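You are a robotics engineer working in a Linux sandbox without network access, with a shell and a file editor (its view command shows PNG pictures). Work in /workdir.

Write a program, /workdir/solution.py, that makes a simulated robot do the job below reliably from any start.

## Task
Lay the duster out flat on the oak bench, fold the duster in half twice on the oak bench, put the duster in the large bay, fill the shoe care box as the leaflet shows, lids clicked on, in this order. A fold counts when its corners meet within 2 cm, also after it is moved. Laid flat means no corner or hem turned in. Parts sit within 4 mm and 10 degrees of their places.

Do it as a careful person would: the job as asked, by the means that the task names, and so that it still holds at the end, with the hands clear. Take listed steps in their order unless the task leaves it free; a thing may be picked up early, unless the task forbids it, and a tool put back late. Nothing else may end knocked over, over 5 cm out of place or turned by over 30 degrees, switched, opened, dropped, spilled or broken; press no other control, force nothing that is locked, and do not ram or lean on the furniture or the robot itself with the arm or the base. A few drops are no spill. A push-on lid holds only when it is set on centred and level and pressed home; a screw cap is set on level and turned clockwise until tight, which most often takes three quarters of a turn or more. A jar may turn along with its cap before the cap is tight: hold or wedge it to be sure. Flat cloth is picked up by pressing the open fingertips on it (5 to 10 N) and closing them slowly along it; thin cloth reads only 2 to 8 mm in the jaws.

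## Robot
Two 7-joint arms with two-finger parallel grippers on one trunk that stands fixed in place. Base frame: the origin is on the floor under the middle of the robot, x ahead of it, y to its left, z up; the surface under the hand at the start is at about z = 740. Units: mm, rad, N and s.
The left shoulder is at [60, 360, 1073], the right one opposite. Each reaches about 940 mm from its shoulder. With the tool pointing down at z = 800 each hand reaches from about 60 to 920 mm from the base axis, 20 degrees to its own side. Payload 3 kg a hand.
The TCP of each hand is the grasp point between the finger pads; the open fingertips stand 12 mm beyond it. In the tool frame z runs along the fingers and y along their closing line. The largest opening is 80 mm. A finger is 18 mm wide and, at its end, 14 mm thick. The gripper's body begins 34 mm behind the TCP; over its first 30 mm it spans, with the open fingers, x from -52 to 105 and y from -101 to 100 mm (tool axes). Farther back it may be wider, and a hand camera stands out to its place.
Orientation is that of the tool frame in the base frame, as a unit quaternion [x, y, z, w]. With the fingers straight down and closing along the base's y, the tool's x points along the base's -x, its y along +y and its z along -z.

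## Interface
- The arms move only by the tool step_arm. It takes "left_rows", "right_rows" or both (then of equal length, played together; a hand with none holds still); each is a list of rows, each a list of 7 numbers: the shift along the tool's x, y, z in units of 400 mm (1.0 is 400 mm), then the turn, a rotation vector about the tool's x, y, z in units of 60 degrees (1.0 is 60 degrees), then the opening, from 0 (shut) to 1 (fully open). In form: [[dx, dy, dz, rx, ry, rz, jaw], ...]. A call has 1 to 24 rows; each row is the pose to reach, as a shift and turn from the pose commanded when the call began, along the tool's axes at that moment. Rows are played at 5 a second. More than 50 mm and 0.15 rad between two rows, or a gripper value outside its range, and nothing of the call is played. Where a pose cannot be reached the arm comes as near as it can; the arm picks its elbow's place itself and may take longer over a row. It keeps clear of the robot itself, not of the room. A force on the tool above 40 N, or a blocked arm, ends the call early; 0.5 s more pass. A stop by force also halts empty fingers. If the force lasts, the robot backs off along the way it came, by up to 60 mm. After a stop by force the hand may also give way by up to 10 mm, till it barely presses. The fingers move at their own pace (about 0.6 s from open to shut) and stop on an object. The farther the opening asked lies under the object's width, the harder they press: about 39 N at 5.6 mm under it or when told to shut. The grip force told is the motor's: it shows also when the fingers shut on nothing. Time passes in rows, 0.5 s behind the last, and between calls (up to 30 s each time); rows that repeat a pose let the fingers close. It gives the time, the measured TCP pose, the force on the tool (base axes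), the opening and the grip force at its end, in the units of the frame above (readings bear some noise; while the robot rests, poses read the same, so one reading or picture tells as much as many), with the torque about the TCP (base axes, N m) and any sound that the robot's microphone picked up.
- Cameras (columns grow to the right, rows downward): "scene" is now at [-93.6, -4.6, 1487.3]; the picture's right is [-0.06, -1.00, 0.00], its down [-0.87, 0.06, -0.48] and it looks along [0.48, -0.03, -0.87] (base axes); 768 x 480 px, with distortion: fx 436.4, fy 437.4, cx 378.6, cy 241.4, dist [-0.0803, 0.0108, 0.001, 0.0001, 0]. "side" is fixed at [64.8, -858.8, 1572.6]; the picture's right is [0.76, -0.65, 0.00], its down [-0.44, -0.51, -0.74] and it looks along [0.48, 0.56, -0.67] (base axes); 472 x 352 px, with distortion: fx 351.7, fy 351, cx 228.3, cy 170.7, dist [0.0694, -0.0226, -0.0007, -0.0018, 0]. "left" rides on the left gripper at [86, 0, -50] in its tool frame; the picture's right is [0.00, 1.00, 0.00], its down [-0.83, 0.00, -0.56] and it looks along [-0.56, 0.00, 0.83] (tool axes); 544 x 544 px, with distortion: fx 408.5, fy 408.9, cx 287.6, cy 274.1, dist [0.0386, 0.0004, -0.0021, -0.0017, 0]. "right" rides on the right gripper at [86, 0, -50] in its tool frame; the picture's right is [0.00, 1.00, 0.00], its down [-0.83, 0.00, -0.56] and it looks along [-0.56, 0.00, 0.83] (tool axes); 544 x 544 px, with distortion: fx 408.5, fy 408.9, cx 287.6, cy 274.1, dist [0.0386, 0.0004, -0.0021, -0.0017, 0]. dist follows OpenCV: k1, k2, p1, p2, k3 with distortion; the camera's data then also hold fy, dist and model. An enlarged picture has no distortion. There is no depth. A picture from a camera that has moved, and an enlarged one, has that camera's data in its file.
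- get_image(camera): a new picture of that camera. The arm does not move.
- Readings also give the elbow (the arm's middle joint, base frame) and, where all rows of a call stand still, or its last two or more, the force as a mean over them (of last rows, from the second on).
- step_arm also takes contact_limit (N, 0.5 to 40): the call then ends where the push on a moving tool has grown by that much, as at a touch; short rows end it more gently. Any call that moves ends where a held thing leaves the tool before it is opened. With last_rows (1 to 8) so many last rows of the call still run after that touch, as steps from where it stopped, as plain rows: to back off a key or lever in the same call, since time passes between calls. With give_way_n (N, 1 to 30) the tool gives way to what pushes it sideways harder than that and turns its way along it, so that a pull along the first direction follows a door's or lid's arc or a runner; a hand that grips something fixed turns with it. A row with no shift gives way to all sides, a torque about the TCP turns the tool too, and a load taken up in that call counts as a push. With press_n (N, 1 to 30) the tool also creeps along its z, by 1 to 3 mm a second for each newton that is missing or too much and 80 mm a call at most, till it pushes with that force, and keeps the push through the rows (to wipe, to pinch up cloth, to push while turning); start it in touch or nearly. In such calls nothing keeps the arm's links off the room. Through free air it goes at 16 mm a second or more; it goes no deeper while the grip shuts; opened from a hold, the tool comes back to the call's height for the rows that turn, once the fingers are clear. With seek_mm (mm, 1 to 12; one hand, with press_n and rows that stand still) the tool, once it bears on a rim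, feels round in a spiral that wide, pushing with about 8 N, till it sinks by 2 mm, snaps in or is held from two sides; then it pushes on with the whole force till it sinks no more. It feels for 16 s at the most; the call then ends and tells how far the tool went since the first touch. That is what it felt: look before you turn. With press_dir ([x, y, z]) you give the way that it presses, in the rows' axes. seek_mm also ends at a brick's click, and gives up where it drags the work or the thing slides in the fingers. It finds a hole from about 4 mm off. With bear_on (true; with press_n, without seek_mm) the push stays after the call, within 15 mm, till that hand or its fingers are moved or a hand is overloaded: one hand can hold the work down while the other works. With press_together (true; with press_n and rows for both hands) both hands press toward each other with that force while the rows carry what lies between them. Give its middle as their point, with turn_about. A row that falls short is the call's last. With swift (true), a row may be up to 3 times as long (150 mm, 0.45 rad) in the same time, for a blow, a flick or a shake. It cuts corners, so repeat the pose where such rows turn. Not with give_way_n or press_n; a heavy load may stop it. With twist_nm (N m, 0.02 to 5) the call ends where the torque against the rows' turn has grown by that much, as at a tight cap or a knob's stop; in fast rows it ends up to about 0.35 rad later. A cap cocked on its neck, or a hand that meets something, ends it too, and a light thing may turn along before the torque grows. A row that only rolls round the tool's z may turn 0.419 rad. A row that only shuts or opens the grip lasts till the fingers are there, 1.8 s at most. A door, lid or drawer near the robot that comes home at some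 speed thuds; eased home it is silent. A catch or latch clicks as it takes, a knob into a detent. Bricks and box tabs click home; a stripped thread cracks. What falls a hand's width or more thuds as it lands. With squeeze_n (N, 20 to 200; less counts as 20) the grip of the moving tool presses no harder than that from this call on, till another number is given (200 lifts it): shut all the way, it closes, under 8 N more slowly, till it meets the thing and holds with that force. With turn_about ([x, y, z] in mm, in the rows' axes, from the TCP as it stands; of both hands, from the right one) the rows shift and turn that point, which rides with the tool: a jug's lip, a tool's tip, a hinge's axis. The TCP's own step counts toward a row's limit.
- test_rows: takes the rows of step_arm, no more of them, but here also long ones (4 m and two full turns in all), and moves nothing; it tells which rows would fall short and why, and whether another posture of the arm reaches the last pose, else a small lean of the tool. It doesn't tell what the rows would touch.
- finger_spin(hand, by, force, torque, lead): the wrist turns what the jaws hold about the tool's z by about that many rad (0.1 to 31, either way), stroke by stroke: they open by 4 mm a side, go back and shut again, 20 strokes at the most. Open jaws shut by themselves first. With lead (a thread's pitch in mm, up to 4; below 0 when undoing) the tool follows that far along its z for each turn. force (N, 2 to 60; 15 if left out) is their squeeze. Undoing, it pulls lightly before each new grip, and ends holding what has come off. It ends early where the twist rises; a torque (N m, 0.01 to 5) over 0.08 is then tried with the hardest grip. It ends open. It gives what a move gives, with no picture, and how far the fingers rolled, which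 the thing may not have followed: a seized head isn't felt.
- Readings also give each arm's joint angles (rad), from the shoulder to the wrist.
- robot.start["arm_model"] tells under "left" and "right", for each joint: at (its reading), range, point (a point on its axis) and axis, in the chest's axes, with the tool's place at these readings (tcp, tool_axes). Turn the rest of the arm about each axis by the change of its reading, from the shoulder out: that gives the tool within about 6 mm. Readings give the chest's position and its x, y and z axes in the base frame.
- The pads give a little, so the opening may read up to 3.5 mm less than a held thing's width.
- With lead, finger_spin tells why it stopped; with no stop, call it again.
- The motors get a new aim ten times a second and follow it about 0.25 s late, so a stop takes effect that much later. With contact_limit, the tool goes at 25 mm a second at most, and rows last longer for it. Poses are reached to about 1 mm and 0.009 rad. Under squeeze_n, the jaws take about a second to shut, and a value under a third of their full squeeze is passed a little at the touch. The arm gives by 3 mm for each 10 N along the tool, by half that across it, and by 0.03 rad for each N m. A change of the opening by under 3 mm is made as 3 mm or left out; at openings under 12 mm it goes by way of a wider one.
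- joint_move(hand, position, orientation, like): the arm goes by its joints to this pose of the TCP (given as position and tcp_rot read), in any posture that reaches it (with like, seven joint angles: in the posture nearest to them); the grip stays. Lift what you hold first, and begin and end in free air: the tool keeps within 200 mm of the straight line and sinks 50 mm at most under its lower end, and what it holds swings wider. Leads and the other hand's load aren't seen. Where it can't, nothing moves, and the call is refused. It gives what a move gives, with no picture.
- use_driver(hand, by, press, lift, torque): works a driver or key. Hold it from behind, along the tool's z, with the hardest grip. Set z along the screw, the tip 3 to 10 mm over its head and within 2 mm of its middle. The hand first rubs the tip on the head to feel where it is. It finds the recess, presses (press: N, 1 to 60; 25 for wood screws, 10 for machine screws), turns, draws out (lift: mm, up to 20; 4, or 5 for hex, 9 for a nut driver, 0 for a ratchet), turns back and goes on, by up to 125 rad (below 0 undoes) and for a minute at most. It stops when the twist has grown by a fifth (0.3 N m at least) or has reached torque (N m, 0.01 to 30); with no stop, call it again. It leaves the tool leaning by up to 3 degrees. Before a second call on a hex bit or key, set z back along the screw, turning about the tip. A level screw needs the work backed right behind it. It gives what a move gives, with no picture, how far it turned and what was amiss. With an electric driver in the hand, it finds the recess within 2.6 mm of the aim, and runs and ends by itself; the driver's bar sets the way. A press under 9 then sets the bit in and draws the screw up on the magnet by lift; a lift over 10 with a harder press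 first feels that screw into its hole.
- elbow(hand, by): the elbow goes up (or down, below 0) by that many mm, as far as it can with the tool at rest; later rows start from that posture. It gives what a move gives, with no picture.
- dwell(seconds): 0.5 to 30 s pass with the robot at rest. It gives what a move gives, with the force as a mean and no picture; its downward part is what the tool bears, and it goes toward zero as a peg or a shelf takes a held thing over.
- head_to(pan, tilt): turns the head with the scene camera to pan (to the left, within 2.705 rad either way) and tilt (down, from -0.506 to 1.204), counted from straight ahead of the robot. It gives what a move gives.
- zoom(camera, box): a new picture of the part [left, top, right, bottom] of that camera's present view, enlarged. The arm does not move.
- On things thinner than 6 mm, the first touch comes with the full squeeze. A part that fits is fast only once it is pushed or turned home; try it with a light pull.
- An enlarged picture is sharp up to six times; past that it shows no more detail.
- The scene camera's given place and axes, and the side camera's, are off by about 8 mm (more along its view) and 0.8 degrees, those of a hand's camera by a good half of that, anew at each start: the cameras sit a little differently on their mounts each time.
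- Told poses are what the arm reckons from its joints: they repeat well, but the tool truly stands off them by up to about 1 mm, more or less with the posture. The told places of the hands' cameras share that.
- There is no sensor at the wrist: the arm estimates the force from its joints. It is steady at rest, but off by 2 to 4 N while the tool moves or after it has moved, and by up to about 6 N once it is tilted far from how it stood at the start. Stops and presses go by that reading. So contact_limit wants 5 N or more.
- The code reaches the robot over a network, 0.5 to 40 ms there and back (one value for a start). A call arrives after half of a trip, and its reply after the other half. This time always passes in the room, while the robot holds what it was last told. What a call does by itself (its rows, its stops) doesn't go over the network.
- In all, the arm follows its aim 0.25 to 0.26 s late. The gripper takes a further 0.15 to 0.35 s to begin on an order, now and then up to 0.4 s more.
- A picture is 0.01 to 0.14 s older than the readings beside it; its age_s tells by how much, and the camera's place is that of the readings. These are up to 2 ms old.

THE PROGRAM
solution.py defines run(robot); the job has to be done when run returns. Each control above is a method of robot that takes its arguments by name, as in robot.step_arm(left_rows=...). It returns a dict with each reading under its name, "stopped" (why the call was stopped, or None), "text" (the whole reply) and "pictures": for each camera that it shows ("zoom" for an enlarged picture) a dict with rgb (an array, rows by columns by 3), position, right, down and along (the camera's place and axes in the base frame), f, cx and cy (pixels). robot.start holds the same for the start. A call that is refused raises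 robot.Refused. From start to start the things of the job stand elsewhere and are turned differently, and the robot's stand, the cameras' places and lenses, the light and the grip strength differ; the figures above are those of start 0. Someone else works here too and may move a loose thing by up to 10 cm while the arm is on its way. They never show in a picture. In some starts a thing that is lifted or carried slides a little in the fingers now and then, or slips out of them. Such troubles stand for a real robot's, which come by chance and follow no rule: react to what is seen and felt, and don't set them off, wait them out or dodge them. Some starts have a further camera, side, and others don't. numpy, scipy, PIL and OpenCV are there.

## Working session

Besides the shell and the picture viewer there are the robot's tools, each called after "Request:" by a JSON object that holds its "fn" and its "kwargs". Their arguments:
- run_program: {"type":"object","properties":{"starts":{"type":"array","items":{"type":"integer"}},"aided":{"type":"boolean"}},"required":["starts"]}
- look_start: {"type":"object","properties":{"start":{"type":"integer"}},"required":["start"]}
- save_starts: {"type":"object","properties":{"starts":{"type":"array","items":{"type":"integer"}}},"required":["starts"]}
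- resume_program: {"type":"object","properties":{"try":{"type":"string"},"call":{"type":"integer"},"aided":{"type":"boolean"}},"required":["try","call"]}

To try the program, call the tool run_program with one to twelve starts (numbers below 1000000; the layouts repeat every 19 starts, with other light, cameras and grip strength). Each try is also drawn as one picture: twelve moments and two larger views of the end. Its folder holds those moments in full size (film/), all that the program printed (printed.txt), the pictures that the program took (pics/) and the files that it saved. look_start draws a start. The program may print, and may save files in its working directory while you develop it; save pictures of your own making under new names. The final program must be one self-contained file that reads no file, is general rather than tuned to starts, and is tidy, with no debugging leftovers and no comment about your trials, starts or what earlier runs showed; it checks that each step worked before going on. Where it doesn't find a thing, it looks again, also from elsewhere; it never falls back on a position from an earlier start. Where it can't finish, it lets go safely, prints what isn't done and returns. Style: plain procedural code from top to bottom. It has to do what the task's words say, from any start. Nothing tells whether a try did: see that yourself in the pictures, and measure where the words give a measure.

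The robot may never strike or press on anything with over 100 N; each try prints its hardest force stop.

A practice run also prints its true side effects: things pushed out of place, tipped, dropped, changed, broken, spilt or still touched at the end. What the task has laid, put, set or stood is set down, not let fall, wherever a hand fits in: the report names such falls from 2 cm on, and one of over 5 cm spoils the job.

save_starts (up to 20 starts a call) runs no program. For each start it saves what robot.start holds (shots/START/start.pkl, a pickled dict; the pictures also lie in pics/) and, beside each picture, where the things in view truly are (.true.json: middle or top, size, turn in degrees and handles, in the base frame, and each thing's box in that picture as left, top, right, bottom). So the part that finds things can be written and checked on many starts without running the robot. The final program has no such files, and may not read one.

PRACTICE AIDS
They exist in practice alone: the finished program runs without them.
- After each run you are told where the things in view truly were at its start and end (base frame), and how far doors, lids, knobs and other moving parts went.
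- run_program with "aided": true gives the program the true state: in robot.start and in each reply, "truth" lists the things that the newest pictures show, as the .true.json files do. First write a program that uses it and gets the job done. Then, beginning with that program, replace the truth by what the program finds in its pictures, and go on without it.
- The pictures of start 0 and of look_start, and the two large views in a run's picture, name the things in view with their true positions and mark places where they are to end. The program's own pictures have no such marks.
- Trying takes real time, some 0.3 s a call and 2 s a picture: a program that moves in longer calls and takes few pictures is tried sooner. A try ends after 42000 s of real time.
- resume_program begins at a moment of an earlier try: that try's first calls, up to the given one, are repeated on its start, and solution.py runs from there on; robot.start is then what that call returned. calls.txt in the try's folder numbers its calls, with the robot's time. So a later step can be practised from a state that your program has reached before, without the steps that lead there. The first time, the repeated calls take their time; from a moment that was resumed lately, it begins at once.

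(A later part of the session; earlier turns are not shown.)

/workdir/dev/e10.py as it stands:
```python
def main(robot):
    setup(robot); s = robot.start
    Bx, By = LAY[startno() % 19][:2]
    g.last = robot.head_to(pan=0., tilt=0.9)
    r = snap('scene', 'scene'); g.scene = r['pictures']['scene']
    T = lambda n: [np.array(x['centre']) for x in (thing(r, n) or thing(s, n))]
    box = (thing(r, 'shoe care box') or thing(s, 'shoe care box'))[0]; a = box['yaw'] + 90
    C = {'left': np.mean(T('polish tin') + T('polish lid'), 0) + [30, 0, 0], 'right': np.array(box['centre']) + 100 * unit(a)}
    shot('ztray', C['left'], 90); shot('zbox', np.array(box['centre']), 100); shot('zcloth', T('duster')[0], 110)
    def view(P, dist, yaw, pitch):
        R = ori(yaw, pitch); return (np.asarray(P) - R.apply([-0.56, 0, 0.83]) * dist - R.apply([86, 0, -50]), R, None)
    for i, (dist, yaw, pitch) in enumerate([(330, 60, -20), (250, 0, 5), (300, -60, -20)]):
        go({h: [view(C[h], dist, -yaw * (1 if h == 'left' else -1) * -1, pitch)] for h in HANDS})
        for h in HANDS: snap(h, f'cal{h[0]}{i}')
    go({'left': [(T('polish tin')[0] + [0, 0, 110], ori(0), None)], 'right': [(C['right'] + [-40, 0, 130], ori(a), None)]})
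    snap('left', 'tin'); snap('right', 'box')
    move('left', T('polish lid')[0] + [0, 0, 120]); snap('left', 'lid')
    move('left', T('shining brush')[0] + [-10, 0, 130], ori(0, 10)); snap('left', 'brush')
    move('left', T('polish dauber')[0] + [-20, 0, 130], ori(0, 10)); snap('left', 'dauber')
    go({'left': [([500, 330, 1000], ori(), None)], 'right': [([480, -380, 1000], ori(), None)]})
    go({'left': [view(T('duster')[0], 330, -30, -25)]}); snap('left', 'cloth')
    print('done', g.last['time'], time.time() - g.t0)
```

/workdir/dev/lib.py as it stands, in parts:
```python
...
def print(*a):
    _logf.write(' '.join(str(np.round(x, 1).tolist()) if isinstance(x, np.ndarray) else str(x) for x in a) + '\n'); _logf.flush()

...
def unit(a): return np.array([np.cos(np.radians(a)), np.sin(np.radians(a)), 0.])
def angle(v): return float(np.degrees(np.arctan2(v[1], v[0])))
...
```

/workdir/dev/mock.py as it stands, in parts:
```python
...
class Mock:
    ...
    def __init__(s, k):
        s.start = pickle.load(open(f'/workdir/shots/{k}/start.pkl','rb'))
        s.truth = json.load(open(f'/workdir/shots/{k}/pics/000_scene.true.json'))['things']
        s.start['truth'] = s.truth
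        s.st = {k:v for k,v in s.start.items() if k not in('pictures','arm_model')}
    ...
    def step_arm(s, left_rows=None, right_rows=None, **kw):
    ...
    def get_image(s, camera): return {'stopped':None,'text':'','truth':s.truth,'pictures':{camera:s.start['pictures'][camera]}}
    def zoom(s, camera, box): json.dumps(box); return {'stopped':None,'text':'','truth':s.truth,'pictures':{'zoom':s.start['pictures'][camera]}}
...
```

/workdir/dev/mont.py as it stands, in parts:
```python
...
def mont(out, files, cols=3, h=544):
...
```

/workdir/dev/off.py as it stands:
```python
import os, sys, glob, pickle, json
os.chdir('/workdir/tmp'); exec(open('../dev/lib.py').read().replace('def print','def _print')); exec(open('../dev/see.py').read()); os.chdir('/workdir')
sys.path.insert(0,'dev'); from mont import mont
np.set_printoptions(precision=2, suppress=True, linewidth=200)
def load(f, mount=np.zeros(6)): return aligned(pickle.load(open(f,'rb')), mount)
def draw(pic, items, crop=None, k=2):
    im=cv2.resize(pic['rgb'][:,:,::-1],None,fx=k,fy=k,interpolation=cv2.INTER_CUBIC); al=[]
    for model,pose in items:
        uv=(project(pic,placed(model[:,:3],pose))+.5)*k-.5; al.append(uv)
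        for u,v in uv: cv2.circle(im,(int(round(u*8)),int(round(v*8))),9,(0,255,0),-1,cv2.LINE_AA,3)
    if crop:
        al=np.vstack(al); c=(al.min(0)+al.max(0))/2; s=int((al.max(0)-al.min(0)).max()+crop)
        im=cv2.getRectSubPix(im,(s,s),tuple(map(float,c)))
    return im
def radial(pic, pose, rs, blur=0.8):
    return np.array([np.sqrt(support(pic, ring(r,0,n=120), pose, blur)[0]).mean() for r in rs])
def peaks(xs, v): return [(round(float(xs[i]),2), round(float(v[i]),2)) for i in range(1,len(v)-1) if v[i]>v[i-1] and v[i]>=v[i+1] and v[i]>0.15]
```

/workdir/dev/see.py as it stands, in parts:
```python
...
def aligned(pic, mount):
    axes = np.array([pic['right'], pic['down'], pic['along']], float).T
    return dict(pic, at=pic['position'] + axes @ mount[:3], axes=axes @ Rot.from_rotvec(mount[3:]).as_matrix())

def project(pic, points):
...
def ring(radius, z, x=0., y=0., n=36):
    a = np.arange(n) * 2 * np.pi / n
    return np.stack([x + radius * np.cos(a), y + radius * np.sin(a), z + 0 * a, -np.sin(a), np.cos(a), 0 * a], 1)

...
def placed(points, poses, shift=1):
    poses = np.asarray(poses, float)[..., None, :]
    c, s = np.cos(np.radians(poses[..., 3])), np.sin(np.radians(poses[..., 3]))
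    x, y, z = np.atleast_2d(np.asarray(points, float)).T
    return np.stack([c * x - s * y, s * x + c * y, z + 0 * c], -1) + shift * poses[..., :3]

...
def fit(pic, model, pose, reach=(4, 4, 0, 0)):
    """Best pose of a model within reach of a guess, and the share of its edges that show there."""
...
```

View /workdir/tmp/m.png

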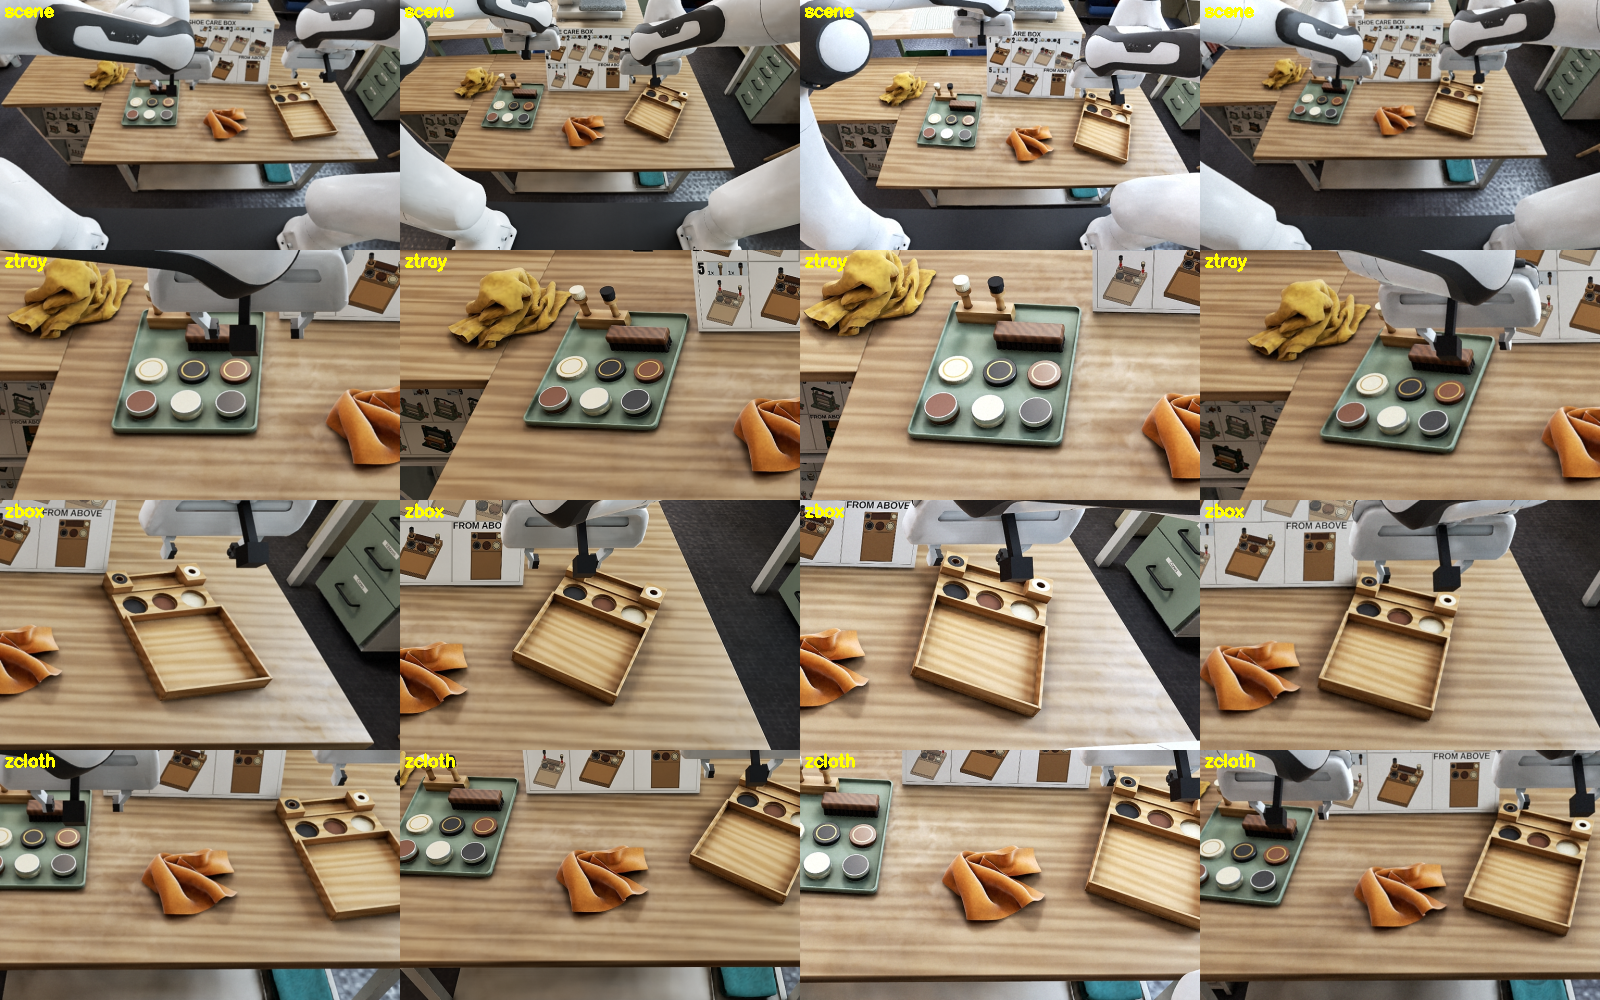

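View /workdir/tmp/m2.png

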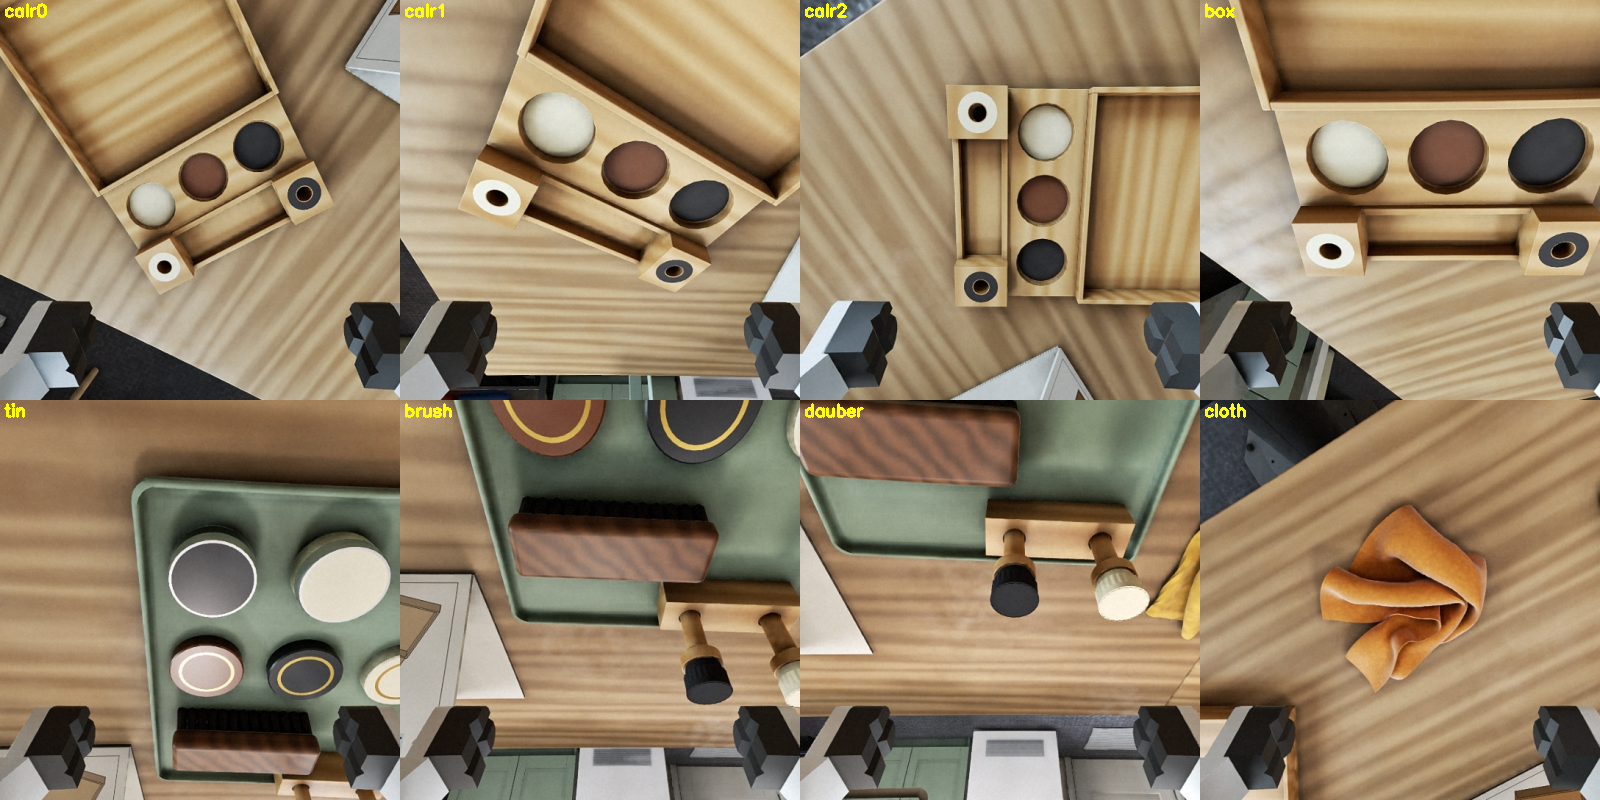

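```bash
cd /workdir && cat > tmp/t2.py <<'E'
exec(open('/workdir/dev/off.py').read())
def things(p,n): 
    t=p['truth']; t=t['things'] if isinstance(t,dict) else t
    return [x for x in t if x['name']==n]
def adjust(pics, marks, seen, zfree=False):
    n=len(marks)
    def res(x):
        P=marks+np.c_[x[6:6+2*n].reshape(n,2),x[6+2*n:]]
        ps=[aligned(p,x[:6]) for p in pics]
        return np.r_[np.concatenate([(project(ps[i],P[j])-uv) for i,j,uv in seen])/0.3,x[:3]/4,x[3:6]/0.008,x[6+2*n:]/(3 if zfree else 0.05)]
    s=least_squares(res,np.zeros(6+3*n),loss='soft_l1',x_scale=np.r_[1,1,1,.003,.003,.003,np.ones(3*n)])
    return s.x[:6],marks+np.c_[s.x[6:6+2*n].reshape(n,2),s.x[6+2*n:]],np.abs(s.fun[:2*len(seen)]).mean()*0.3
TIN=np.vstack([ring(23.3,0),ring(25,0)]); LID=np.vstack([ring(18,0),ring(20.6,0)]); WELL=ring(27,0); RING=np.vstack([ring(17,0),ring(7.5,0)])
rs=np.arange(4,32,0.1); prof={}
for k in (1,2,6,9,11,12,15,18):
    D=f'runs/019_start{k}/my_'; sc=load(D+'scene.pkl')
    for h,names in (('l',['call0','call1','call2','tin','lid']),('r',['calr0','calr1','calr2','box'])):
        pics=[load(D+n+'.pkl') for n in names]
        if h=='l':
            marks=np.array([x['centre'][:2]+[766] for x in things(pics[0],'polish tin')]+[x['centre'][:2]+[755] for x in things(pics[0],'polish lid')],float); models=[TIN]*3+[LID]*3; kinds='tttlll'
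        else:
            b=things(pics[0],'shoe care box')[0]; bp=b['centre'][:2]+[0,b['yaw']+90]
            marks=placed([[69.5,-66.5,757.5],[69.5,0,757.5],[69.5,66.5,757.5],[134,-83.4,776],[134,83.4,776]],bp); models=[WELL]*3+[RING]*2; kinds='wwwrr'
        m=np.zeros(6); P=marks
        for reach in (14,2):
            seen=[]
            for i,p in enumerate(pics):
                p=aligned(p,m)
                for j in range(len(P)):
                    uv=project(p,P[j])
                    if uv.min()<40 or uv.max()>504: continue
                    q,s=fit(p,models[j],np.r_[P[j],0],(reach,reach,0,0))
                    if s>0.35: seen.append((i,j,project(p,q[:3])))
            m,P,e=adjust(pics,marks,seen,True)
        m3,P3,e3=adjust(pics,marks,[s for s in seen if s[0]<3])
        print(k,h,len(seen),'e %.2f'%e,m[:3],np.degrees(m[3:]),'z',P[:,2].round(1),'d',(P-marks)[:,:2].mean(0),'| 3v',m3[:3],np.degrees(m3[3:]))
        if h=='r':
            c=P[1]; u=unit(angle(P[4]-P[3])-90); v=unit(angle(u)+90); print('    ',((P-c)@np.c_[u,v]).round(2).tolist())
        for i,j,uv in seen:
            if i>=3: prof.setdefault(kinds[j],[]).append(radial(aligned(pics[i],m),np.r_[P[j],0],rs))
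for k,v in prof.items(): print(k,peaks(rs,np.mean(v,0)))
E
time python3 tmp/t2.py
```

```text
1 l 25 e 0.12 [ 3.05 -2.04 -2.11] [-0.39 -0.14  0.53] z [765.9 766.2 766.4 755.7 755.3 755.9] d [-1.06  0.49] | 3v [ 3.51 -2.56 -0.42] [-0.47 -0.23  0.16]
1 r 20 e 0.12 [-3.83  0.08 -3.33] [0.27 0.14 0.01] z [756.  757.2 757.4 776.1 776.7] d [1.77 0.72] | 3v [-3.66  0.48 -0.48] [ 0.34  0.12 -0.47]
     [[0.11, -65.76], [0.0, 0.0], [-0.12, 65.58], [61.76, -82.92], [61.76, 82.48]]
2 l 25 e 0.12 [-1.23  1.51 -8.81] [-0.18 -0.09 -0.01] z [765.3 765.7 765.2 754.7 754.7 755. ] d [ 0.84 -1.99] | 3v [-1.    2.32 -7.45] [-0.05 -0.14 -0.01]
2 r 20 e 0.13 [ 0.15  4.93 -1.43] [ 0.33 -0.54  0.45] z [755.3 756.6 756.5 775.7 776.7] d [-0.2   1.05] | 3v [0.29 6.45 2.61] [ 0.57 -0.54  0.07]
     [[-0.12, -66.16], [0.0, 0.0], [0.22, 66.5], [62.23, -83.66], [62.23, 83.06]]
6 l 25 e 0.13 [ 1.68  2.25 -2.9 ] [ 0.16  0.35 -0.19] z [764.8 765.  765.1 754.5 754.1 754.4] d [0.24 0.37] | 3v [ 0.77  3.53 -2.22] [ 0.37  0.52 -0.79]
6 r 20 e 0.14 [-4.47 -4.43 -1.29] [-0.   -0.37 -0.14] z [753.5 754.6 754.1 774.5 774. ] d [ 2.2  -1.35] | 3v [-3.16  0.98  2.32] [ 0.86 -0.57  1.36]
     [[0.22, -66.15], [0.0, 0.0], [0.17, 66.24], [62.33, -83.28], [62.33, 83.36]]
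9 l 25 e 0.11 [ 0.58 -0.09  0.45] [ 0.6  -0.54  0.03] z [766.1 765.7 766.2 755.  755.2 755.1] d [-0.35  1.6 ] | 3v [1.44 0.01 0.77] [ 0.62 -0.7   0.42]
9 r 20 e 0.12 [-2.82  1.56  3.77] [ 0.13 -0.2  -0.32] z [756.2 756.7 756.4 776.7 776.6] d [ 2.02 -0.67] | 3v [-3.74  2.37  8.55] [ 0.26 -0.03  0.15]
     [[0.06, -66.08], [0.0, 0.0], [0.05, 66.33], [62.08, -83.05], [62.08, 83.24]]
11 l 25 e 0.19 [-2.19  2.09 -4.47] [ 0.16 -0.21  0.54] z [766.7 766.8 766.8 756.2 756.1 756.6] d [-1.73  0.81] | 3v [-3.06  0.47 -3.75] [-0.08 -0.04  0.09]
11 r 20 e 0.09 [-3.09 -0.33  3.84] [ 0.01 -0.01 -0.4 ] z [755.  755.5 755.  775.1 774.3] d [ 2.44 -0.69] | 3v [-2.61  3.16  4.91] [ 0.57 -0.09  0.38]
     [[-0.03, -65.27], [0.0, 0.0], [-0.0, 65.34], [61.45, -82.33], [61.45, 82.17]]
12 l 25 e 0.30 [  3.23  -0.52 -13.56] [ 0.31 -0.06 -0.2 ] z [765.  765.5 765.4 755.7 755.7 756. ] d [-0.85  1.03] | 3v [  1.81   0.22 -17.9 ] [ 0.45  0.2  -0.24]
12 r 20 e 0.16 [ 2.65 -5.72 -3.04] [ 0.62  0.59 -0.32] z [757.  757.5 756.8 777.4 776.6] d [ 2.48 -1.37] | 3v [ 0.83 -5.64  3.37] [0.6  0.92 0.01]
     [[0.13, -65.94], [0.0, 0.0], [0.2, 66.21], [62.21, -82.81], [62.21, 83.26]]
15 l 25 e 0.18 [ 5.27 -3.35  0.79] [-0.33 -0.43 -0.27] z [765.5 766.2 765.9 755.7 755.7 756.4] d [-1.49 -0.02] | 3v [ 5.84 -2.96  0.95] [-0.24 -0.54  0.15]
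15 r 20 e 0.14 [ 4.91 -1.97  5.04] [-0.3  -0.52  0.66] z [755.  756.  756.1 775.7 776.6] d [1.54 0.93] | 3v [ 4.29  0.6  10.55] [ 0.11 -0.41  0.45]
     [[-0.28, -66.22], [0.0, 0.0], [0.36, 66.14], [62.02, -83.86], [62.02, 82.73]]
18 l 26 e 0.08 [  4.91  -2.22 -10.68] [-0.03  0.1  -0.13] z [764.6 764.9 764.9 754.5 754.4 754.8] d [-0.08 -1.45] | 3v [ 4.83 -0.52 -9.  ] [ 0.23  0.1  -0.23]
18 r 20 e 0.21 [ 2.81  3.04 -1.09] [-0.12  0.13  0.94] z [756.3 758.  757.7 776.1 777.2] d [1.09 0.97] | 3v [3.71 2.41 2.22] [-0.21 -0.03  0.13]
     [[0.23, -65.37], [0.0, 0.0], [0.14, 65.41], [61.75, -82.85], [61.75, 81.97]]
t [(23.3, 0.38), (25.1, 0.57), (28.9, 0.18)]
l [(18.3, 0.49), (21.0, 0.49), (27.3, 0.48)]
w [(20.5, 0.27), (22.0, 0.26), (22.2, 0.26), (22.5, 0.26), (26.5, 0.57)]
r [(7.3, 0.82), (16.7, 0.5), (22.5, 0.15), (26.9, 0.22)]
real	0m21.276s
user	0m20.802s
sys	0m0.592s
```

```bash
cd /workdir && ls runs/019_start9/pics | head -8; cat runs/019_start9/pics/*005*.json | head -c 700; echo; head -12 runs/019_start9/calls.txt | cut -c1-200; cat > tmp/t3.py <<'E'
exec(open('/workdir/dev/off.py').read())
D='runs/019_start9/my_'
m=np.r_[0.58,-0.09,0.45,np.radians([0.6,-0.54,0.03])]
ims=[]
for n,(x0,y0,s) in (('brush',(130,110,320)),('dauber',(230,120,260)),('call1',(340,380,164))):
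    p=load(D+n+'.pkl',m); im=cv2.resize(p['rgb'][y0:y0+s,x0:x0+s,::-1],(544,544),interpolation=cv2.INTER_CUBIC); ims.append(im)
mont('tmp/m.png',ims,3,544)
# dauber profile from the enlarged side view
p=load('runs/003_start0/my_dauber.pkl')
def ray(p,uv): return p['axes']@np.array([(uv[0]-p['cx'])/p['f'],(uv[1]-p['cy'])/p['f'],1])
c=np.array([692,326.])
for name,a,b in (('stem',(98,260),(153,260)),('stemtop',(101,320),(156,320)),('collar',(79,350),(185,350)),('collar2',(80,368),(186,368)),('head0',(87,395),(180,395)),('head',(83,440),(194,440)),('top',(84,462),(195,462))):
    q=[p['at']+ray(p,u)*((c[0]-p['at'][0])/ray(p,u)[0]) for u in (a,b)]; print(name,round(np.linalg.norm(q[0]-q[1]),1),round(q[0][2],1))
E
python3 tmp/t3.py
```

```text
000_left.json
000_left.png
000_right.json
000_right.png
000_scene.json
000_scene.png
000_side.json
000_side.png
{"position": [-82.0, -0.1, 1499.8], "right": [-0.0011, -1.0, 0.0], "down": [-0.7835, 0.0009, -0.6214], "along": [0.6214, -0.0007, -0.7835], "f": 871.4, "cx": 445.5, "cy": 227.1, "age_s": 0.034}
1 1.1 s head_to
2 1.1 s get_image
3 1.2 s zoom
4 1.2 s zoom
5 1.3 s zoom
6 3.8 s step_arm
7 3.8 s get_image
8 3.9 s get_image
9 6.2 s step_arm
10 6.2 s get_image
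11 6.3 s get_image
12 8.6 s step_arm
stem 14.1 787.3
stemtop 13.8 802.0
collar 26.4 809.1
collar2 26.2 813.3
head0 22.7 819.5
head 26.7 829.5
top 26.5 834.3
```

View /workdir/tmp/m.png

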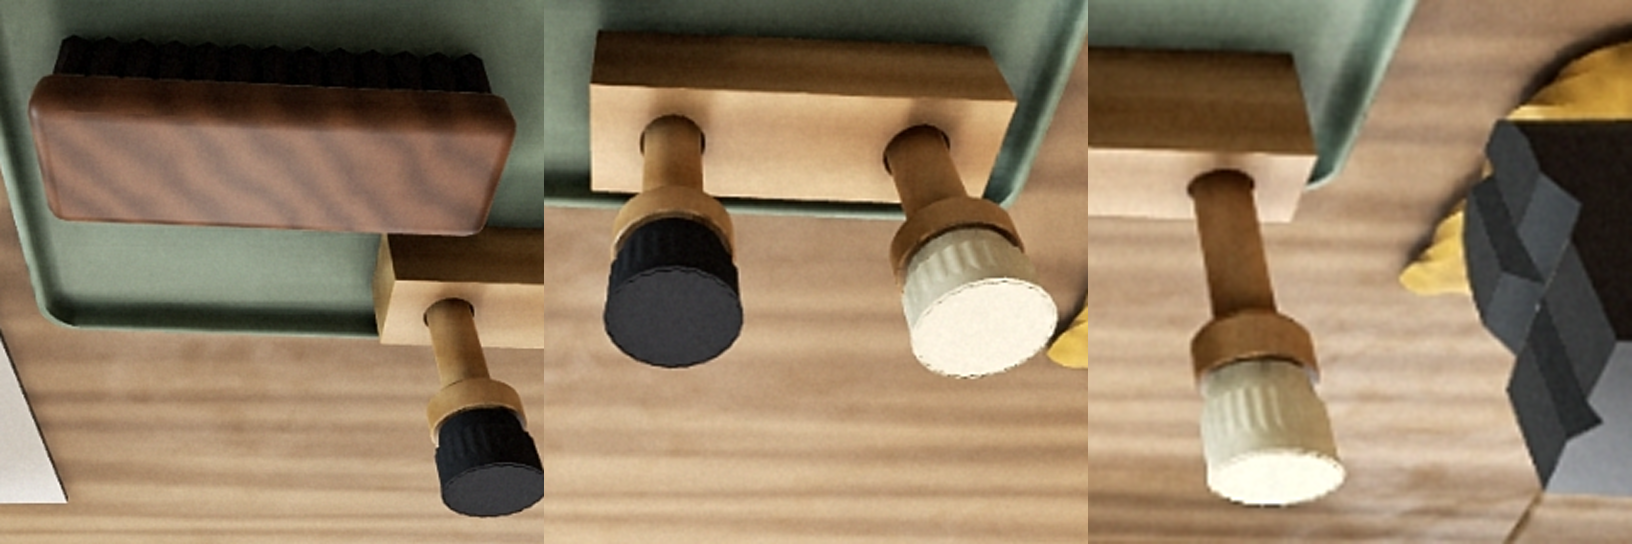

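```bash
cd /workdir && mkdir -p src && cat > src/a_core.py <<'E'
"""Folds the duster, lays it in the shoe care box and fills the box as its leaflet shows.

Lengths are in mm in the robot's base frame, angles in degrees. A thing's pose is (x, y, z, yaw).
A hand's heading is the way it faces: its camera is behind, and its fingers close across that way.
"""
from types import SimpleNamespace

import cv2
import numpy as np
from scipy import ndimage
from scipy.optimize import least_squares
from scipy.spatial.transform import Rotation as Rot

BENCH = 740.0
HANDS = ('left', 'right')
SIDE = {'left': 1, 'right': -1}
SHOULDER = {'left': np.array([60.0, 360.0, 1073.0]), 'right': np.array([60.0, -360.0, 1073.0])}
DOWN = Rot.from_quat([0, 1, 0, 0])
UP = np.array([0.0, 0.0, 1.0])
COLOURS = ('black', 'brown', 'cream')

now = SimpleNamespace()  # the robot, its last readings and what has been found so far


class Stuck(Exception):
    """A step that could not be done."""


# ---------------------------------------------------------------- geometry

def unit(degrees):
    return np.array([np.cos(np.radians(degrees)), np.sin(np.radians(degrees)), 0.0])


def bearing(v):
    return float(np.degrees(np.arctan2(v[1], v[0])))


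def wrap(degrees, centre=0.0, span=360.0):
    return (degrees - centre + span / 2) % span - span / 2 + centre


def at(p, z):
    return np.array([p[0], p[1], z], float)


def apart(p, q):
    """Distance as seen from above."""
    return float(np.hypot(p[0] - q[0], p[1] - q[1]))


def facing(heading, pitch=0.0):
    """Tool pointing down; a positive pitch swings the fingers forward."""
    return Rot.from_euler('ZY', [heading, -pitch], degrees=True) * DOWN


def placed(points, poses, shift=1):
    """Points of a thing's own frame in the base frame, for one pose or many."""
    poses = np.asarray(poses, float)[..., None, :]
    c, s = np.cos(np.radians(poses[..., 3])), np.sin(np.radians(poses[..., 3]))
    x, y, z = np.atleast_2d(np.asarray(points, float)).T
    return np.stack([c * x - s * y, s * x + c * y, z + 0 * c], -1) + shift * poses[..., :3]


def grid(pose, reach, steps):
    axes = [c + np.arange(-round(r / s), round(r / s) + 1) * s for c, r, s in zip(pose, reach, steps)]
    return np.stack(np.meshgrid(*axes, indexing='ij'), -1)


# ---------------------------------------------------------------- moving

def position(hand):
    return np.array(now.reading[hand + '_position'], float)


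def rotation(hand):
    return Rot.from_quat(now.reading[hand + '_tcp_rot'])


def opening(hand):
    return now.reading[hand + '_opening']


def split(hand, turn):
    """A tool's rotation as its lean and its heading, the heading counted within the wrist's range."""
    turn = turn * DOWN.inv()
    x, y, z, w = turn.as_quat()
    heading = np.radians(wrap(np.degrees(2 * np.arctan2(z, w)), -50 * SIDE[hand]))
    return np.r_[(turn * Rot.from_rotvec(-heading * UP)).as_rotvec()[:2], heading]


def joined(v):
    return Rot.from_rotvec([v[0], v[1], 0]) * Rot.from_rotvec(v[2] * UP) * DOWN


def play(paths, **options):
    """Plays each hand's list of (position, rotation, opening); tells whether all of it was played."""
    for i in range(0, len(next(iter(paths.values()))), 24):
        rows = {}
        for hand, path in paths.items():
            back = rotation(hand).inv()
            rows[hand + '_rows'] = [
                [*(back.apply(p - position(hand)) / 400).tolist(),
                 *((back * turn).as_rotvec() / np.radians(60)).tolist(), float(np.clip(jaw / 80, 0, 1))]
                for p, turn, jaw in path[i:i + 24]]
        now.reading = now.robot.step_arm(**rows, **options)
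        whole = not now.reading['stopped'] and 'out of reach' not in now.reading['text']
        for hand, path in paths.items():
            p, turn, jaw = path[i:i + 24][-1]
            now.aim[hand] = (p, turn, jaw) if whole else (position(hand), rotation(hand), jaw)
        if not whole:
            return False
    return True


def go(ways, step=45.0, **options):
    """Takes hands together through waypoints (position, rotation, opening); None keeps what was before."""
    paths = {hand: [] for hand in ways}
    last = {hand: now.aim[hand] for hand in ways}
    begin = {hand: (position(hand), split(hand, rotation(hand))) for hand in ways}
    for stage in zip(*ways.values()):
        last = {hand: tuple(old if new is None else new for old, new in zip(last[hand], point))
                for hand, point in zip(ways, stage)}
        end = {hand: (np.array(last[hand][0], float), split(hand, last[hand][1])) for hand in ways}
        rows = max(int(max(np.linalg.norm(end[hand][0] - begin[hand][0]) / step,
                           np.linalg.norm(end[hand][1] - begin[hand][1]) / 0.14)) + 1 for hand in ways)
        for hand in ways:
            for t in np.arange(1, rows + 1) / rows:
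                p, v = (a + (b - a) * t for a, b in zip(begin[hand], end[hand]))
                paths[hand].append((p, joined(v), last[hand][2]))
        begin = end
    return play(paths, **options)


def move(hand, p=None, turn=None, jaw=None, **options):
    return go({hand: [(p, turn, jaw)]}, **options)


def travel(ways, step=45.0):
    """A move that has to arrive; an arm that falls short tries again in another posture."""
    if go(ways, step):
        return
    if now.reading['stopped']:
        raise Stuck('a move was stopped: ' + str(now.reading['stopped']))
    for hand, way in ways.items():
        p, turn, jaw = (next((point[i] for point in way[::-1] if point[i] is not None), None) for i in range(3))
        if not move(hand, p, turn, jaw):
            raise Stuck('the %s hand does not get where it should' % hand)


def settle(hand, p=None, turn=None):
    """Brings a hand exactly onto a pose that it is near."""
    for _ in range(3):
        p, turn = (old if new is None else new for old, new in zip(now.aim[hand], (p, turn)))
        if np.linalg.norm(position(hand) - p) < 0.25 and (rotation(hand).inv() * turn).magnitude() < 0.003:
            return
        move(hand, p, turn)


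def set_jaws(hand, jaw):
    p, turn = position(hand), rotation(hand)
    return play({hand: [(p, turn, jaw)] * 2}, squeeze_n=60)


def leaned(hand, p, turn):
    """The rotation, tipped as far as the arm needs it very near its shoulder or very far from it."""
    way = at(np.subtract(p, SHOULDER[hand]), 0)
    r = np.linalg.norm(way)
    tip = np.arcsin(np.clip((380 - r) / 210, 0, 0.57)) - np.arcsin(np.clip((r - 770) / 210, 0, 0.5))
    return Rot.from_rotvec(np.cross(UP, way / r) * tip) * turn


def park(*hands):
    """Lifts hands and draws them aside, out of the head camera's view of the bench."""
    travel({hand: [(at(position(hand), max(position(hand)[2], BENCH + 150)), None, None),
                   ([520, 380 * SIDE[hand], BENCH + 340], facing(0), None)] for hand in hands})
E
cat > src/b_see.py <<'E'


# ---------------------------------------------------------------- pictures and edge models

def aligned(pic, mount):
    """A picture with its camera's place corrected by a shift and a turn along the camera's own axes."""
    axes = np.array([pic['right'], pic['down'], pic['along']], float).T
    return dict(pic, at=pic['position'] + axes @ mount[:3], axes=axes @ Rot.from_rotvec(mount[3:]).as_matrix())


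def picture(camera):
    return aligned(now.robot.get_image(camera=camera)['pictures'][camera], now.mount[camera])


def close_up(centre, radius):
    """The head camera's enlarged view of a round patch of the bench."""
    height, width = now.view['rgb'].shape[:2]
    uv = project(now.view, np.vstack([ring(radius, BENCH + z, *centre[:2])[:, :3] for z in (0, 60)]))
    size = np.array([width, height])
    half = size * min(0.5, (np.ptp(uv, axis=0) / size).max() / 2)
    middle = np.clip((uv.min(0) + uv.max(0)) / 2, half, size - half)
    reply = now.robot.zoom(camera='scene', box=np.r_[middle - half, middle + half].tolist())
    return aligned(reply['pictures']['zoom'], now.mount['scene'])


def project(pic, points):
    c = (np.asarray(points) - pic['at']) @ pic['axes']
    depth = np.maximum(c[..., 2], 1.0)
    x, y = np.clip(c[..., 0] / depth, -1.5, 1.5), np.clip(c[..., 1] / depth, -1.5, 1.5)
    if 'dist' in pic:
        k1, k2, p1, p2, k3 = pic['dist']
        r2 = x * x + y * y
        k = 1 + r2 * (k1 + r2 * (k2 + r2 * k3))
        x, y = x * k + 2 * p1 * x * y + p2 * (r2 + 2 * x * x), y * k + p1 * (r2 + 2 * y * y) + 2 * p2 * x * y
    return np.stack([pic['f'] * x + pic['cx'], pic.get('fy', pic['f']) * y + pic['cy']], -1)


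def sample(image, uv):
    uv = np.asarray(uv, np.float32)
    flat = uv.reshape(-1, 2)
    values = cv2.remap(image, np.pad(flat, ((0, -len(flat) % 1024), (0, 0))).reshape(-1, 1024, 2), None,
                       cv2.INTER_LINEAR)
    return values.reshape(-1, *image.shape[2:])[:len(flat)].reshape(uv.shape[:-1] + image.shape[2:])


def log_colours(pic, points):
    return np.log(sample(pic['rgb'], project(pic, points)).astype(np.float32) + 8)


def pixels_per_mm(pic, p):
    return pic['f'] / np.linalg.norm(np.asarray(p)[:3] - pic['at'])


def edge_field(pic, blur):
    """Squared colour gradients of a picture: their mean over all directions, and how they vary with it."""
    blur = round(blur, 1)
    if blur not in pic:
        image = cv2.GaussianBlur(np.log(pic['rgb'].astype(np.float32) + 25), (0, 0), blur)
        gx, gy = (cv2.Sobel(image, -1, i, 1 - i, ksize=1) * blur for i in (1, 0))
        pic[blur] = np.dstack([v.mean(2) / 2 for v in (gx * gx + gy * gy, gx * gx - gy * gy, 2 * gx * gy)])
    return pic[blur]


def ring(radius, z, x=0.0, y=0.0, n=32):
    """A model's round edge: rows of a point and the edge's direction there."""
    a = np.arange(n) * 2 * np.pi / n
    return np.stack([x + radius * np.cos(a), y + radius * np.sin(a), z + 0 * a, -np.sin(a), np.cos(a), 0 * a], 1)


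def stroke(p, q, n):
    """A model's straight edge."""
    p, way = np.array(p, float), np.subtract(q, p)
    return np.array([[*(p + way * (i + 0.5) / n), *(way / np.linalg.norm(way))] for i in range(n)])


def frame(x0, x1, y0, y1, z, n):
    corners = [(x0, y0, z), (x1, y0, z), (x1, y1, z), (x0, y1, z)]
    return np.vstack([stroke(corners[i - 1], corners[i], n) for i in range(4)])


def edge_strength(pic, model, poses, blur):
    """The picture's gradient across and along the model's edges, at each point and for each pose."""
    points = placed(model[:, :3], poses)
    uv = project(pic, points)
    tu, tv = np.moveaxis(project(pic, points + placed(model[:, 3:], poses, 0)) - uv, -1, 0)
    mean, straight, slanted = np.moveaxis(sample(edge_field(pic, blur), uv), -1, 0)
    along = (straight * (tu * tu - tv * tv) + 2 * slanted * tu * tv) / (tu * tu + tv * tv + 1e-9)
    return np.sqrt(np.maximum(mean - along, 0)), np.sqrt(np.maximum(mean + along, 0))


def agreement(pic, model, poses, blur):
    """For each pose, about the share of the model's edges that the picture shows."""
    flat = np.reshape(poses, (-1, 4))
    scores = []
    for some in np.array_split(flat, len(flat) * len(model) // 100000 + 1):
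        across, along = edge_strength(pic, model, some, blur)
        scores.append(((across - along) / (across + along + 0.03)).mean(-1))
    return np.concatenate(scores).reshape(np.shape(poses)[:-1])


def fit(pic, model, pose, reach):
    """The model's best pose within reach of a guess, and its agreement."""
    k = pixels_per_mm(pic, pose)
    steps = np.array([1, 1, 1.5, 57 / np.hypot(model[:, 0], model[:, 1]).max()]) * max(1.0, 1 / k)
    poses = grid(pose, reach, steps).reshape(-1, 4)
    pose = poses[agreement(pic, model, poses, max(1.0, 0.6 * k)).argmax()]
    for _ in range(4):
        poses = grid(pose, steps * np.sign(reach), steps / 2).reshape(-1, 4)
        pose = poses[np.sqrt(edge_strength(pic, model, poses, max(1.0, 0.3 * k))[0]).mean(-1).argmax()]
        steps = steps / 2
    return pose, float(agreement(pic, model, pose, max(1.0, 0.4 * k)))
E
cat > src/c_find.py <<'E'


# ---------------------------------------------------------------- the things

# The box in its own frame: x runs from the large bay to the trough, z counts from the bench.
WELLS = np.array([[72, y, 16] for y in (66, 0, -66)], float)
HOLES = np.array([[134, y, 36] for y in (83, -83)], float)
TROUGH = np.array([134, 0, 8], float)
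BAY = np.array([-62, 0, 8], float)
BOX_FLOOR, TRAY_FLOOR = 8, 5
WELL = ring(26.6, 0)
HOLE = np.vstack([ring(16.8, 0), ring(7.4, 0)])
BOX = np.vstack([WELL + [*p, 0, 0, 0] for p in WELLS] + [HOLE + [*p, 0, 0, 0] for p in HOLES])

# A part's pose is that of the middle of its top. 'width' lies between the fingers, and their tips reach
# 'depth' down from the top.
PARTS = {
    'tin': SimpleNamespace(height=21, width=51, depth=10, edges=np.vstack([ring(23.3, 0), ring(25.1, 0)])),
    'lid': SimpleNamespace(height=10, width=55, depth=8,
                           edges=np.vstack([ring(18.3, 0), ring(21, 0), ring(27.3, 0)])),
    'brush': SimpleNamespace(height=37, width=38, depth=13, edges=np.vstack(
        [stroke((-53, y, -3), (53, y, -3), 20) for y in (-18.5, 18.5)]
        + [stroke((x, -13, -3), (x, 13, -3), 12) for x in (-59, 59)])),
    'dauber': SimpleNamespace(height=90, width=26, depth=22, edges=np.vstack(
        [ring(13.2, 0)] + [stroke((0, y, -2), (0, y, -10), 4) for y in (-13.3, 13.3)]
        + [stroke((0, y, -21), (0, y, -28), 4) for y in (-13.1, 13.1)]
        + [stroke((0, y, -44), (0, y, -60), 8) for y in (-6.8, 6.8)])),
}


def spot(pic, kind, centre, reach, floor):
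    """Likely poses of a kind of part that stands on a floor near a place, best first, with their agreement."""
    part, k = PARTS[kind], pixels_per_mm(pic, centre)
    step = 3.0 if kind == 'brush' else 2.0
    poses = grid([*centre[:2], BENCH + floor + part.height, 0], [reach, reach, 0, 90 * (kind == 'brush')],
                 [step, step, 1, 6])[:, :, 0]
    if kind == 'dauber':
        poses[..., 3] = np.degrees(np.arctan2(poses[..., 1] - pic['at'][1], poses[..., 0] - pic['at'][0]))
    scores = agreement(pic, part.edges[::2], poses, max(1.0, 0.45 * step * k))
    best = np.argwhere(scores == ndimage.maximum_filter(scores, (5, 5, 5)))
    fits = [fit(pic, part.edges, poses[tuple(i)], (2, 2, 0, 4 * (kind == 'brush')))
            for i in sorted(best, key=lambda i: -scores[tuple(i)])[:12]]
    found = []
    for pose, score in sorted(fits, key=lambda f: -f[1]):
        if all(apart(pose, other) > 0.8 * part.width for other, _ in found):
            found.append((pose, score))
    return found


def spot_box(pic, centre, reach):
    """The box's pose, from its three wells and two holes, and its agreement."""
    blur = max(1.0, pixels_per_mm(pic, centre))
    places = grid([*centre[:2], BENCH, 0], [reach, reach, 0, 0], [2, 2, 1, 1])[:, :, 0, 0]
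    maps = [agreement(pic, model, places + [0, 0, marks[0, 2], 0], blur).astype(np.float32)
            for model, marks in ((WELL, WELLS), (HOLE[::2], HOLES))]
    best = (-np.inf, None)
    for yaw in range(-180, 180, 2):
        total = 0
        for scores, marks in zip(maps, (WELLS, HOLES)):
            for dx, dy, _ in placed(marks - WELLS[1], [0, 0, 0, yaw]) / 2:
                total = total + cv2.warpAffine(scores, np.float32([[1, 0, -dy], [0, 1, -dx]]), scores.shape[::-1])
        if total.max() > best[0]:
            best = (total.max(), np.r_[places.reshape(-1, 4)[total.argmax(), :3] - WELLS[1, 0] * unit(yaw), yaw])
    return fit(pic, BOX, best[1], (5, 5, 0, 2))
E
cat > dev/off.py <<'E'
import os, sys, glob, pickle, json, re, time
os.chdir('/workdir')
for _f in sorted(glob.glob('src/[a-e]_*.py')): exec(open(_f).read())
sys.path.insert(0,'dev'); from mont import mont
np.set_printoptions(precision=2, suppress=True, linewidth=200)
def note(*a, **k): pass
def load(f, mount=np.zeros(6)):
    if f.endswith('.pkl'): return aligned(pickle.load(open(f,'rb')), mount)
    f=glob.glob(f+'*.png')[0] if not f.endswith('.png') else f
    d=json.load(open(f[:-4]+'.json')); d['rgb']=cv2.imread(f)[:,:,::-1].copy()
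    if os.path.exists(f[:-4]+'.true.json'): d['truth']=json.load(open(f[:-4]+'.true.json'))
    return aligned(d, mount)
def things(p,n): 
    t=p['truth']; t=t['things'] if isinstance(t,dict) else t
    return [x for x in t if x['name']==n]
def draw(pic, items, crop=None, k=2):
    im=cv2.resize(pic['rgb'][:,:,::-1],None,fx=k,fy=k,interpolation=cv2.INTER_CUBIC); al=[]
    for model,pose in items:
        uv=(project(pic,placed(model[:,:3],pose))+.5)*k-.5; al.append(uv)
        for u,v in uv: cv2.circle(im,(int(round(u*8)),int(round(v*8))),9,(0,255,0),-1,cv2.LINE_AA,3)
    if crop:
        al=np.vstack(al); c=(al.min(0)+al.max(0))/2; s=int((al.max(0)-al.min(0)).max()+crop)
        im=cv2.getRectSubPix(im,(s,s),tuple(map(float,c)))
    return im
def radial(pic, pose, rs, blur=0.8):
    return np.array([np.sqrt(edge_strength(pic, ring(r,0,n=120), pose, blur)[0]).mean() for r in rs])
def peaks(xs, v): return [(round(float(xs[i]),2), round(float(v[i]),2)) for i in range(1,len(v)-1) if v[i]>v[i-1] and v[i]>=v[i+1] and v[i]>0.15]
NAME={'tin':'polish tin','lid':'polish lid','brush':'shining brush','dauber':'polish dauber'}
E
cat > tmp/t4.py <<'E'
exec(open('/workdir/dev/off.py').read())
for k in (1,2,6,9,11,12,15,18):
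    D=f'runs/019_start{k}/my_'; h=load(D+'call0.pkl'); T=np.array(things(h,'polish tray')[0]['centre'],float)
    out=f'{k:2}'
    for n in ('ztray','call2'):
        p=load(D+n+'.pkl'); out+=' || '
        for kind in PARTS:
            tr=[x['centre'] for x in things(h,NAME[kind])+things(p,NAME[kind])]
            t=time.time(); f=spot(p,kind,T,150,5)
            out+=f' {kind[:3]} '+' '.join(('%d' if min([apart(q,c) for c in tr]+[99])<28 else '(%d)')%(s*100) for q,s in f[:{'brush':2,'dauber':3}.get(kind,4)])+(' [%.1fs]'%(time.time()-t) if k==1 else '')
    p=load(D+'zbox.pkl'); b=things(load(D+'calr0.pkl'),'shoe care box')[0]; t=time.time(); q,s=spot_box(p,[650,-380,740],260)
    print(out,'| box',(q-[*b['centre'][:2],740,b['yaw']+90]).round(),round(s,2),round(time.time()-t,1))
E
python3 tmp/t4.py
```

```text
 1 ||  tin 78 75 (66) (66) [0.1s] lid 78 74 73 (39) [0.1s] bru (46) (43) [1.0s] dau (40) (37) (34) [0.1s] ||  tin 85 84 81 (60) [0.2s] lid 78 77 76 (40) [0.1s] bru 59 (45) [1.1s] dau 56 (55) (52) [0.1s] | box [ 7. 19.  0.  0.] 0.75 0.7
 2 ||  tin (78) (73) (72) (70) lid (74) (73) (73) (40) bru (54) (53) dau (65) (61) (24) ||  tin 81 75 75 (61) lid 76 75 73 (43) bru 55 (46) dau 51 (50) (49) | box [-34.  -5.   0.   1.] 0.65 0.7
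 6 ||  tin 80 80 69 (66) lid 76 74 72 (40) bru (54) 54 dau 65 (26) (24) ||  tin 85 83 82 (62) lid 80 77 77 (43) bru 57 (45) dau 57 (55) (52) | box [ 6. 14.  0.  1.] 0.72 0.7
 9 ||  tin 77 75 74 (67) lid 77 76 75 (40) bru 57 50 dau 66 64 (30) ||  tin 84 84 82 (60) lid 79 79 78 (35) bru 68 (44) dau (54) (52) 41 | box [12. -1.  0.  1.] 0.52 0.7
11 ||  tin 79 79 78 (66) lid 78 78 76 (43) bru (61) 53 dau 64 56 (35) ||  tin 84 83 83 (61) lid 80 79 79 (43) bru 58 (45) dau (55) (53) 42 | box [ 5. -1.  0.  0.] 0.74 0.7
12 ||  tin 76 76 70 (63) lid 77 77 76 (39) bru (58) 58 dau 67 66 (32) ||  tin 78 73 73 (62) lid 78 76 76 (41) bru 56 (40) dau (52) (52) (36) | box [2. 8. 0. 1.] 0.74 0.7
15 ||  tin (77) (75) (72) (67) lid (77) (73) (72) (47) bru (51) (45) dau (25) (25) (23) ||  tin 85 85 82 (61) lid 80 80 79 (40) bru 64 (45) dau (53) (53) (40) | box [-34.   9.   0.   1.] 0.64 0.6
18 ||  tin 78 76 72 (67) lid 76 73 72 (45) bru 59 (51) dau 60 60 (26) ||  tin 76 76 73 (61) lid 76 75 74 (42) bru 49 (42) dau (52) (51) 39 | box [ 7. -6.  0.  0.] 0.64 0.7
```

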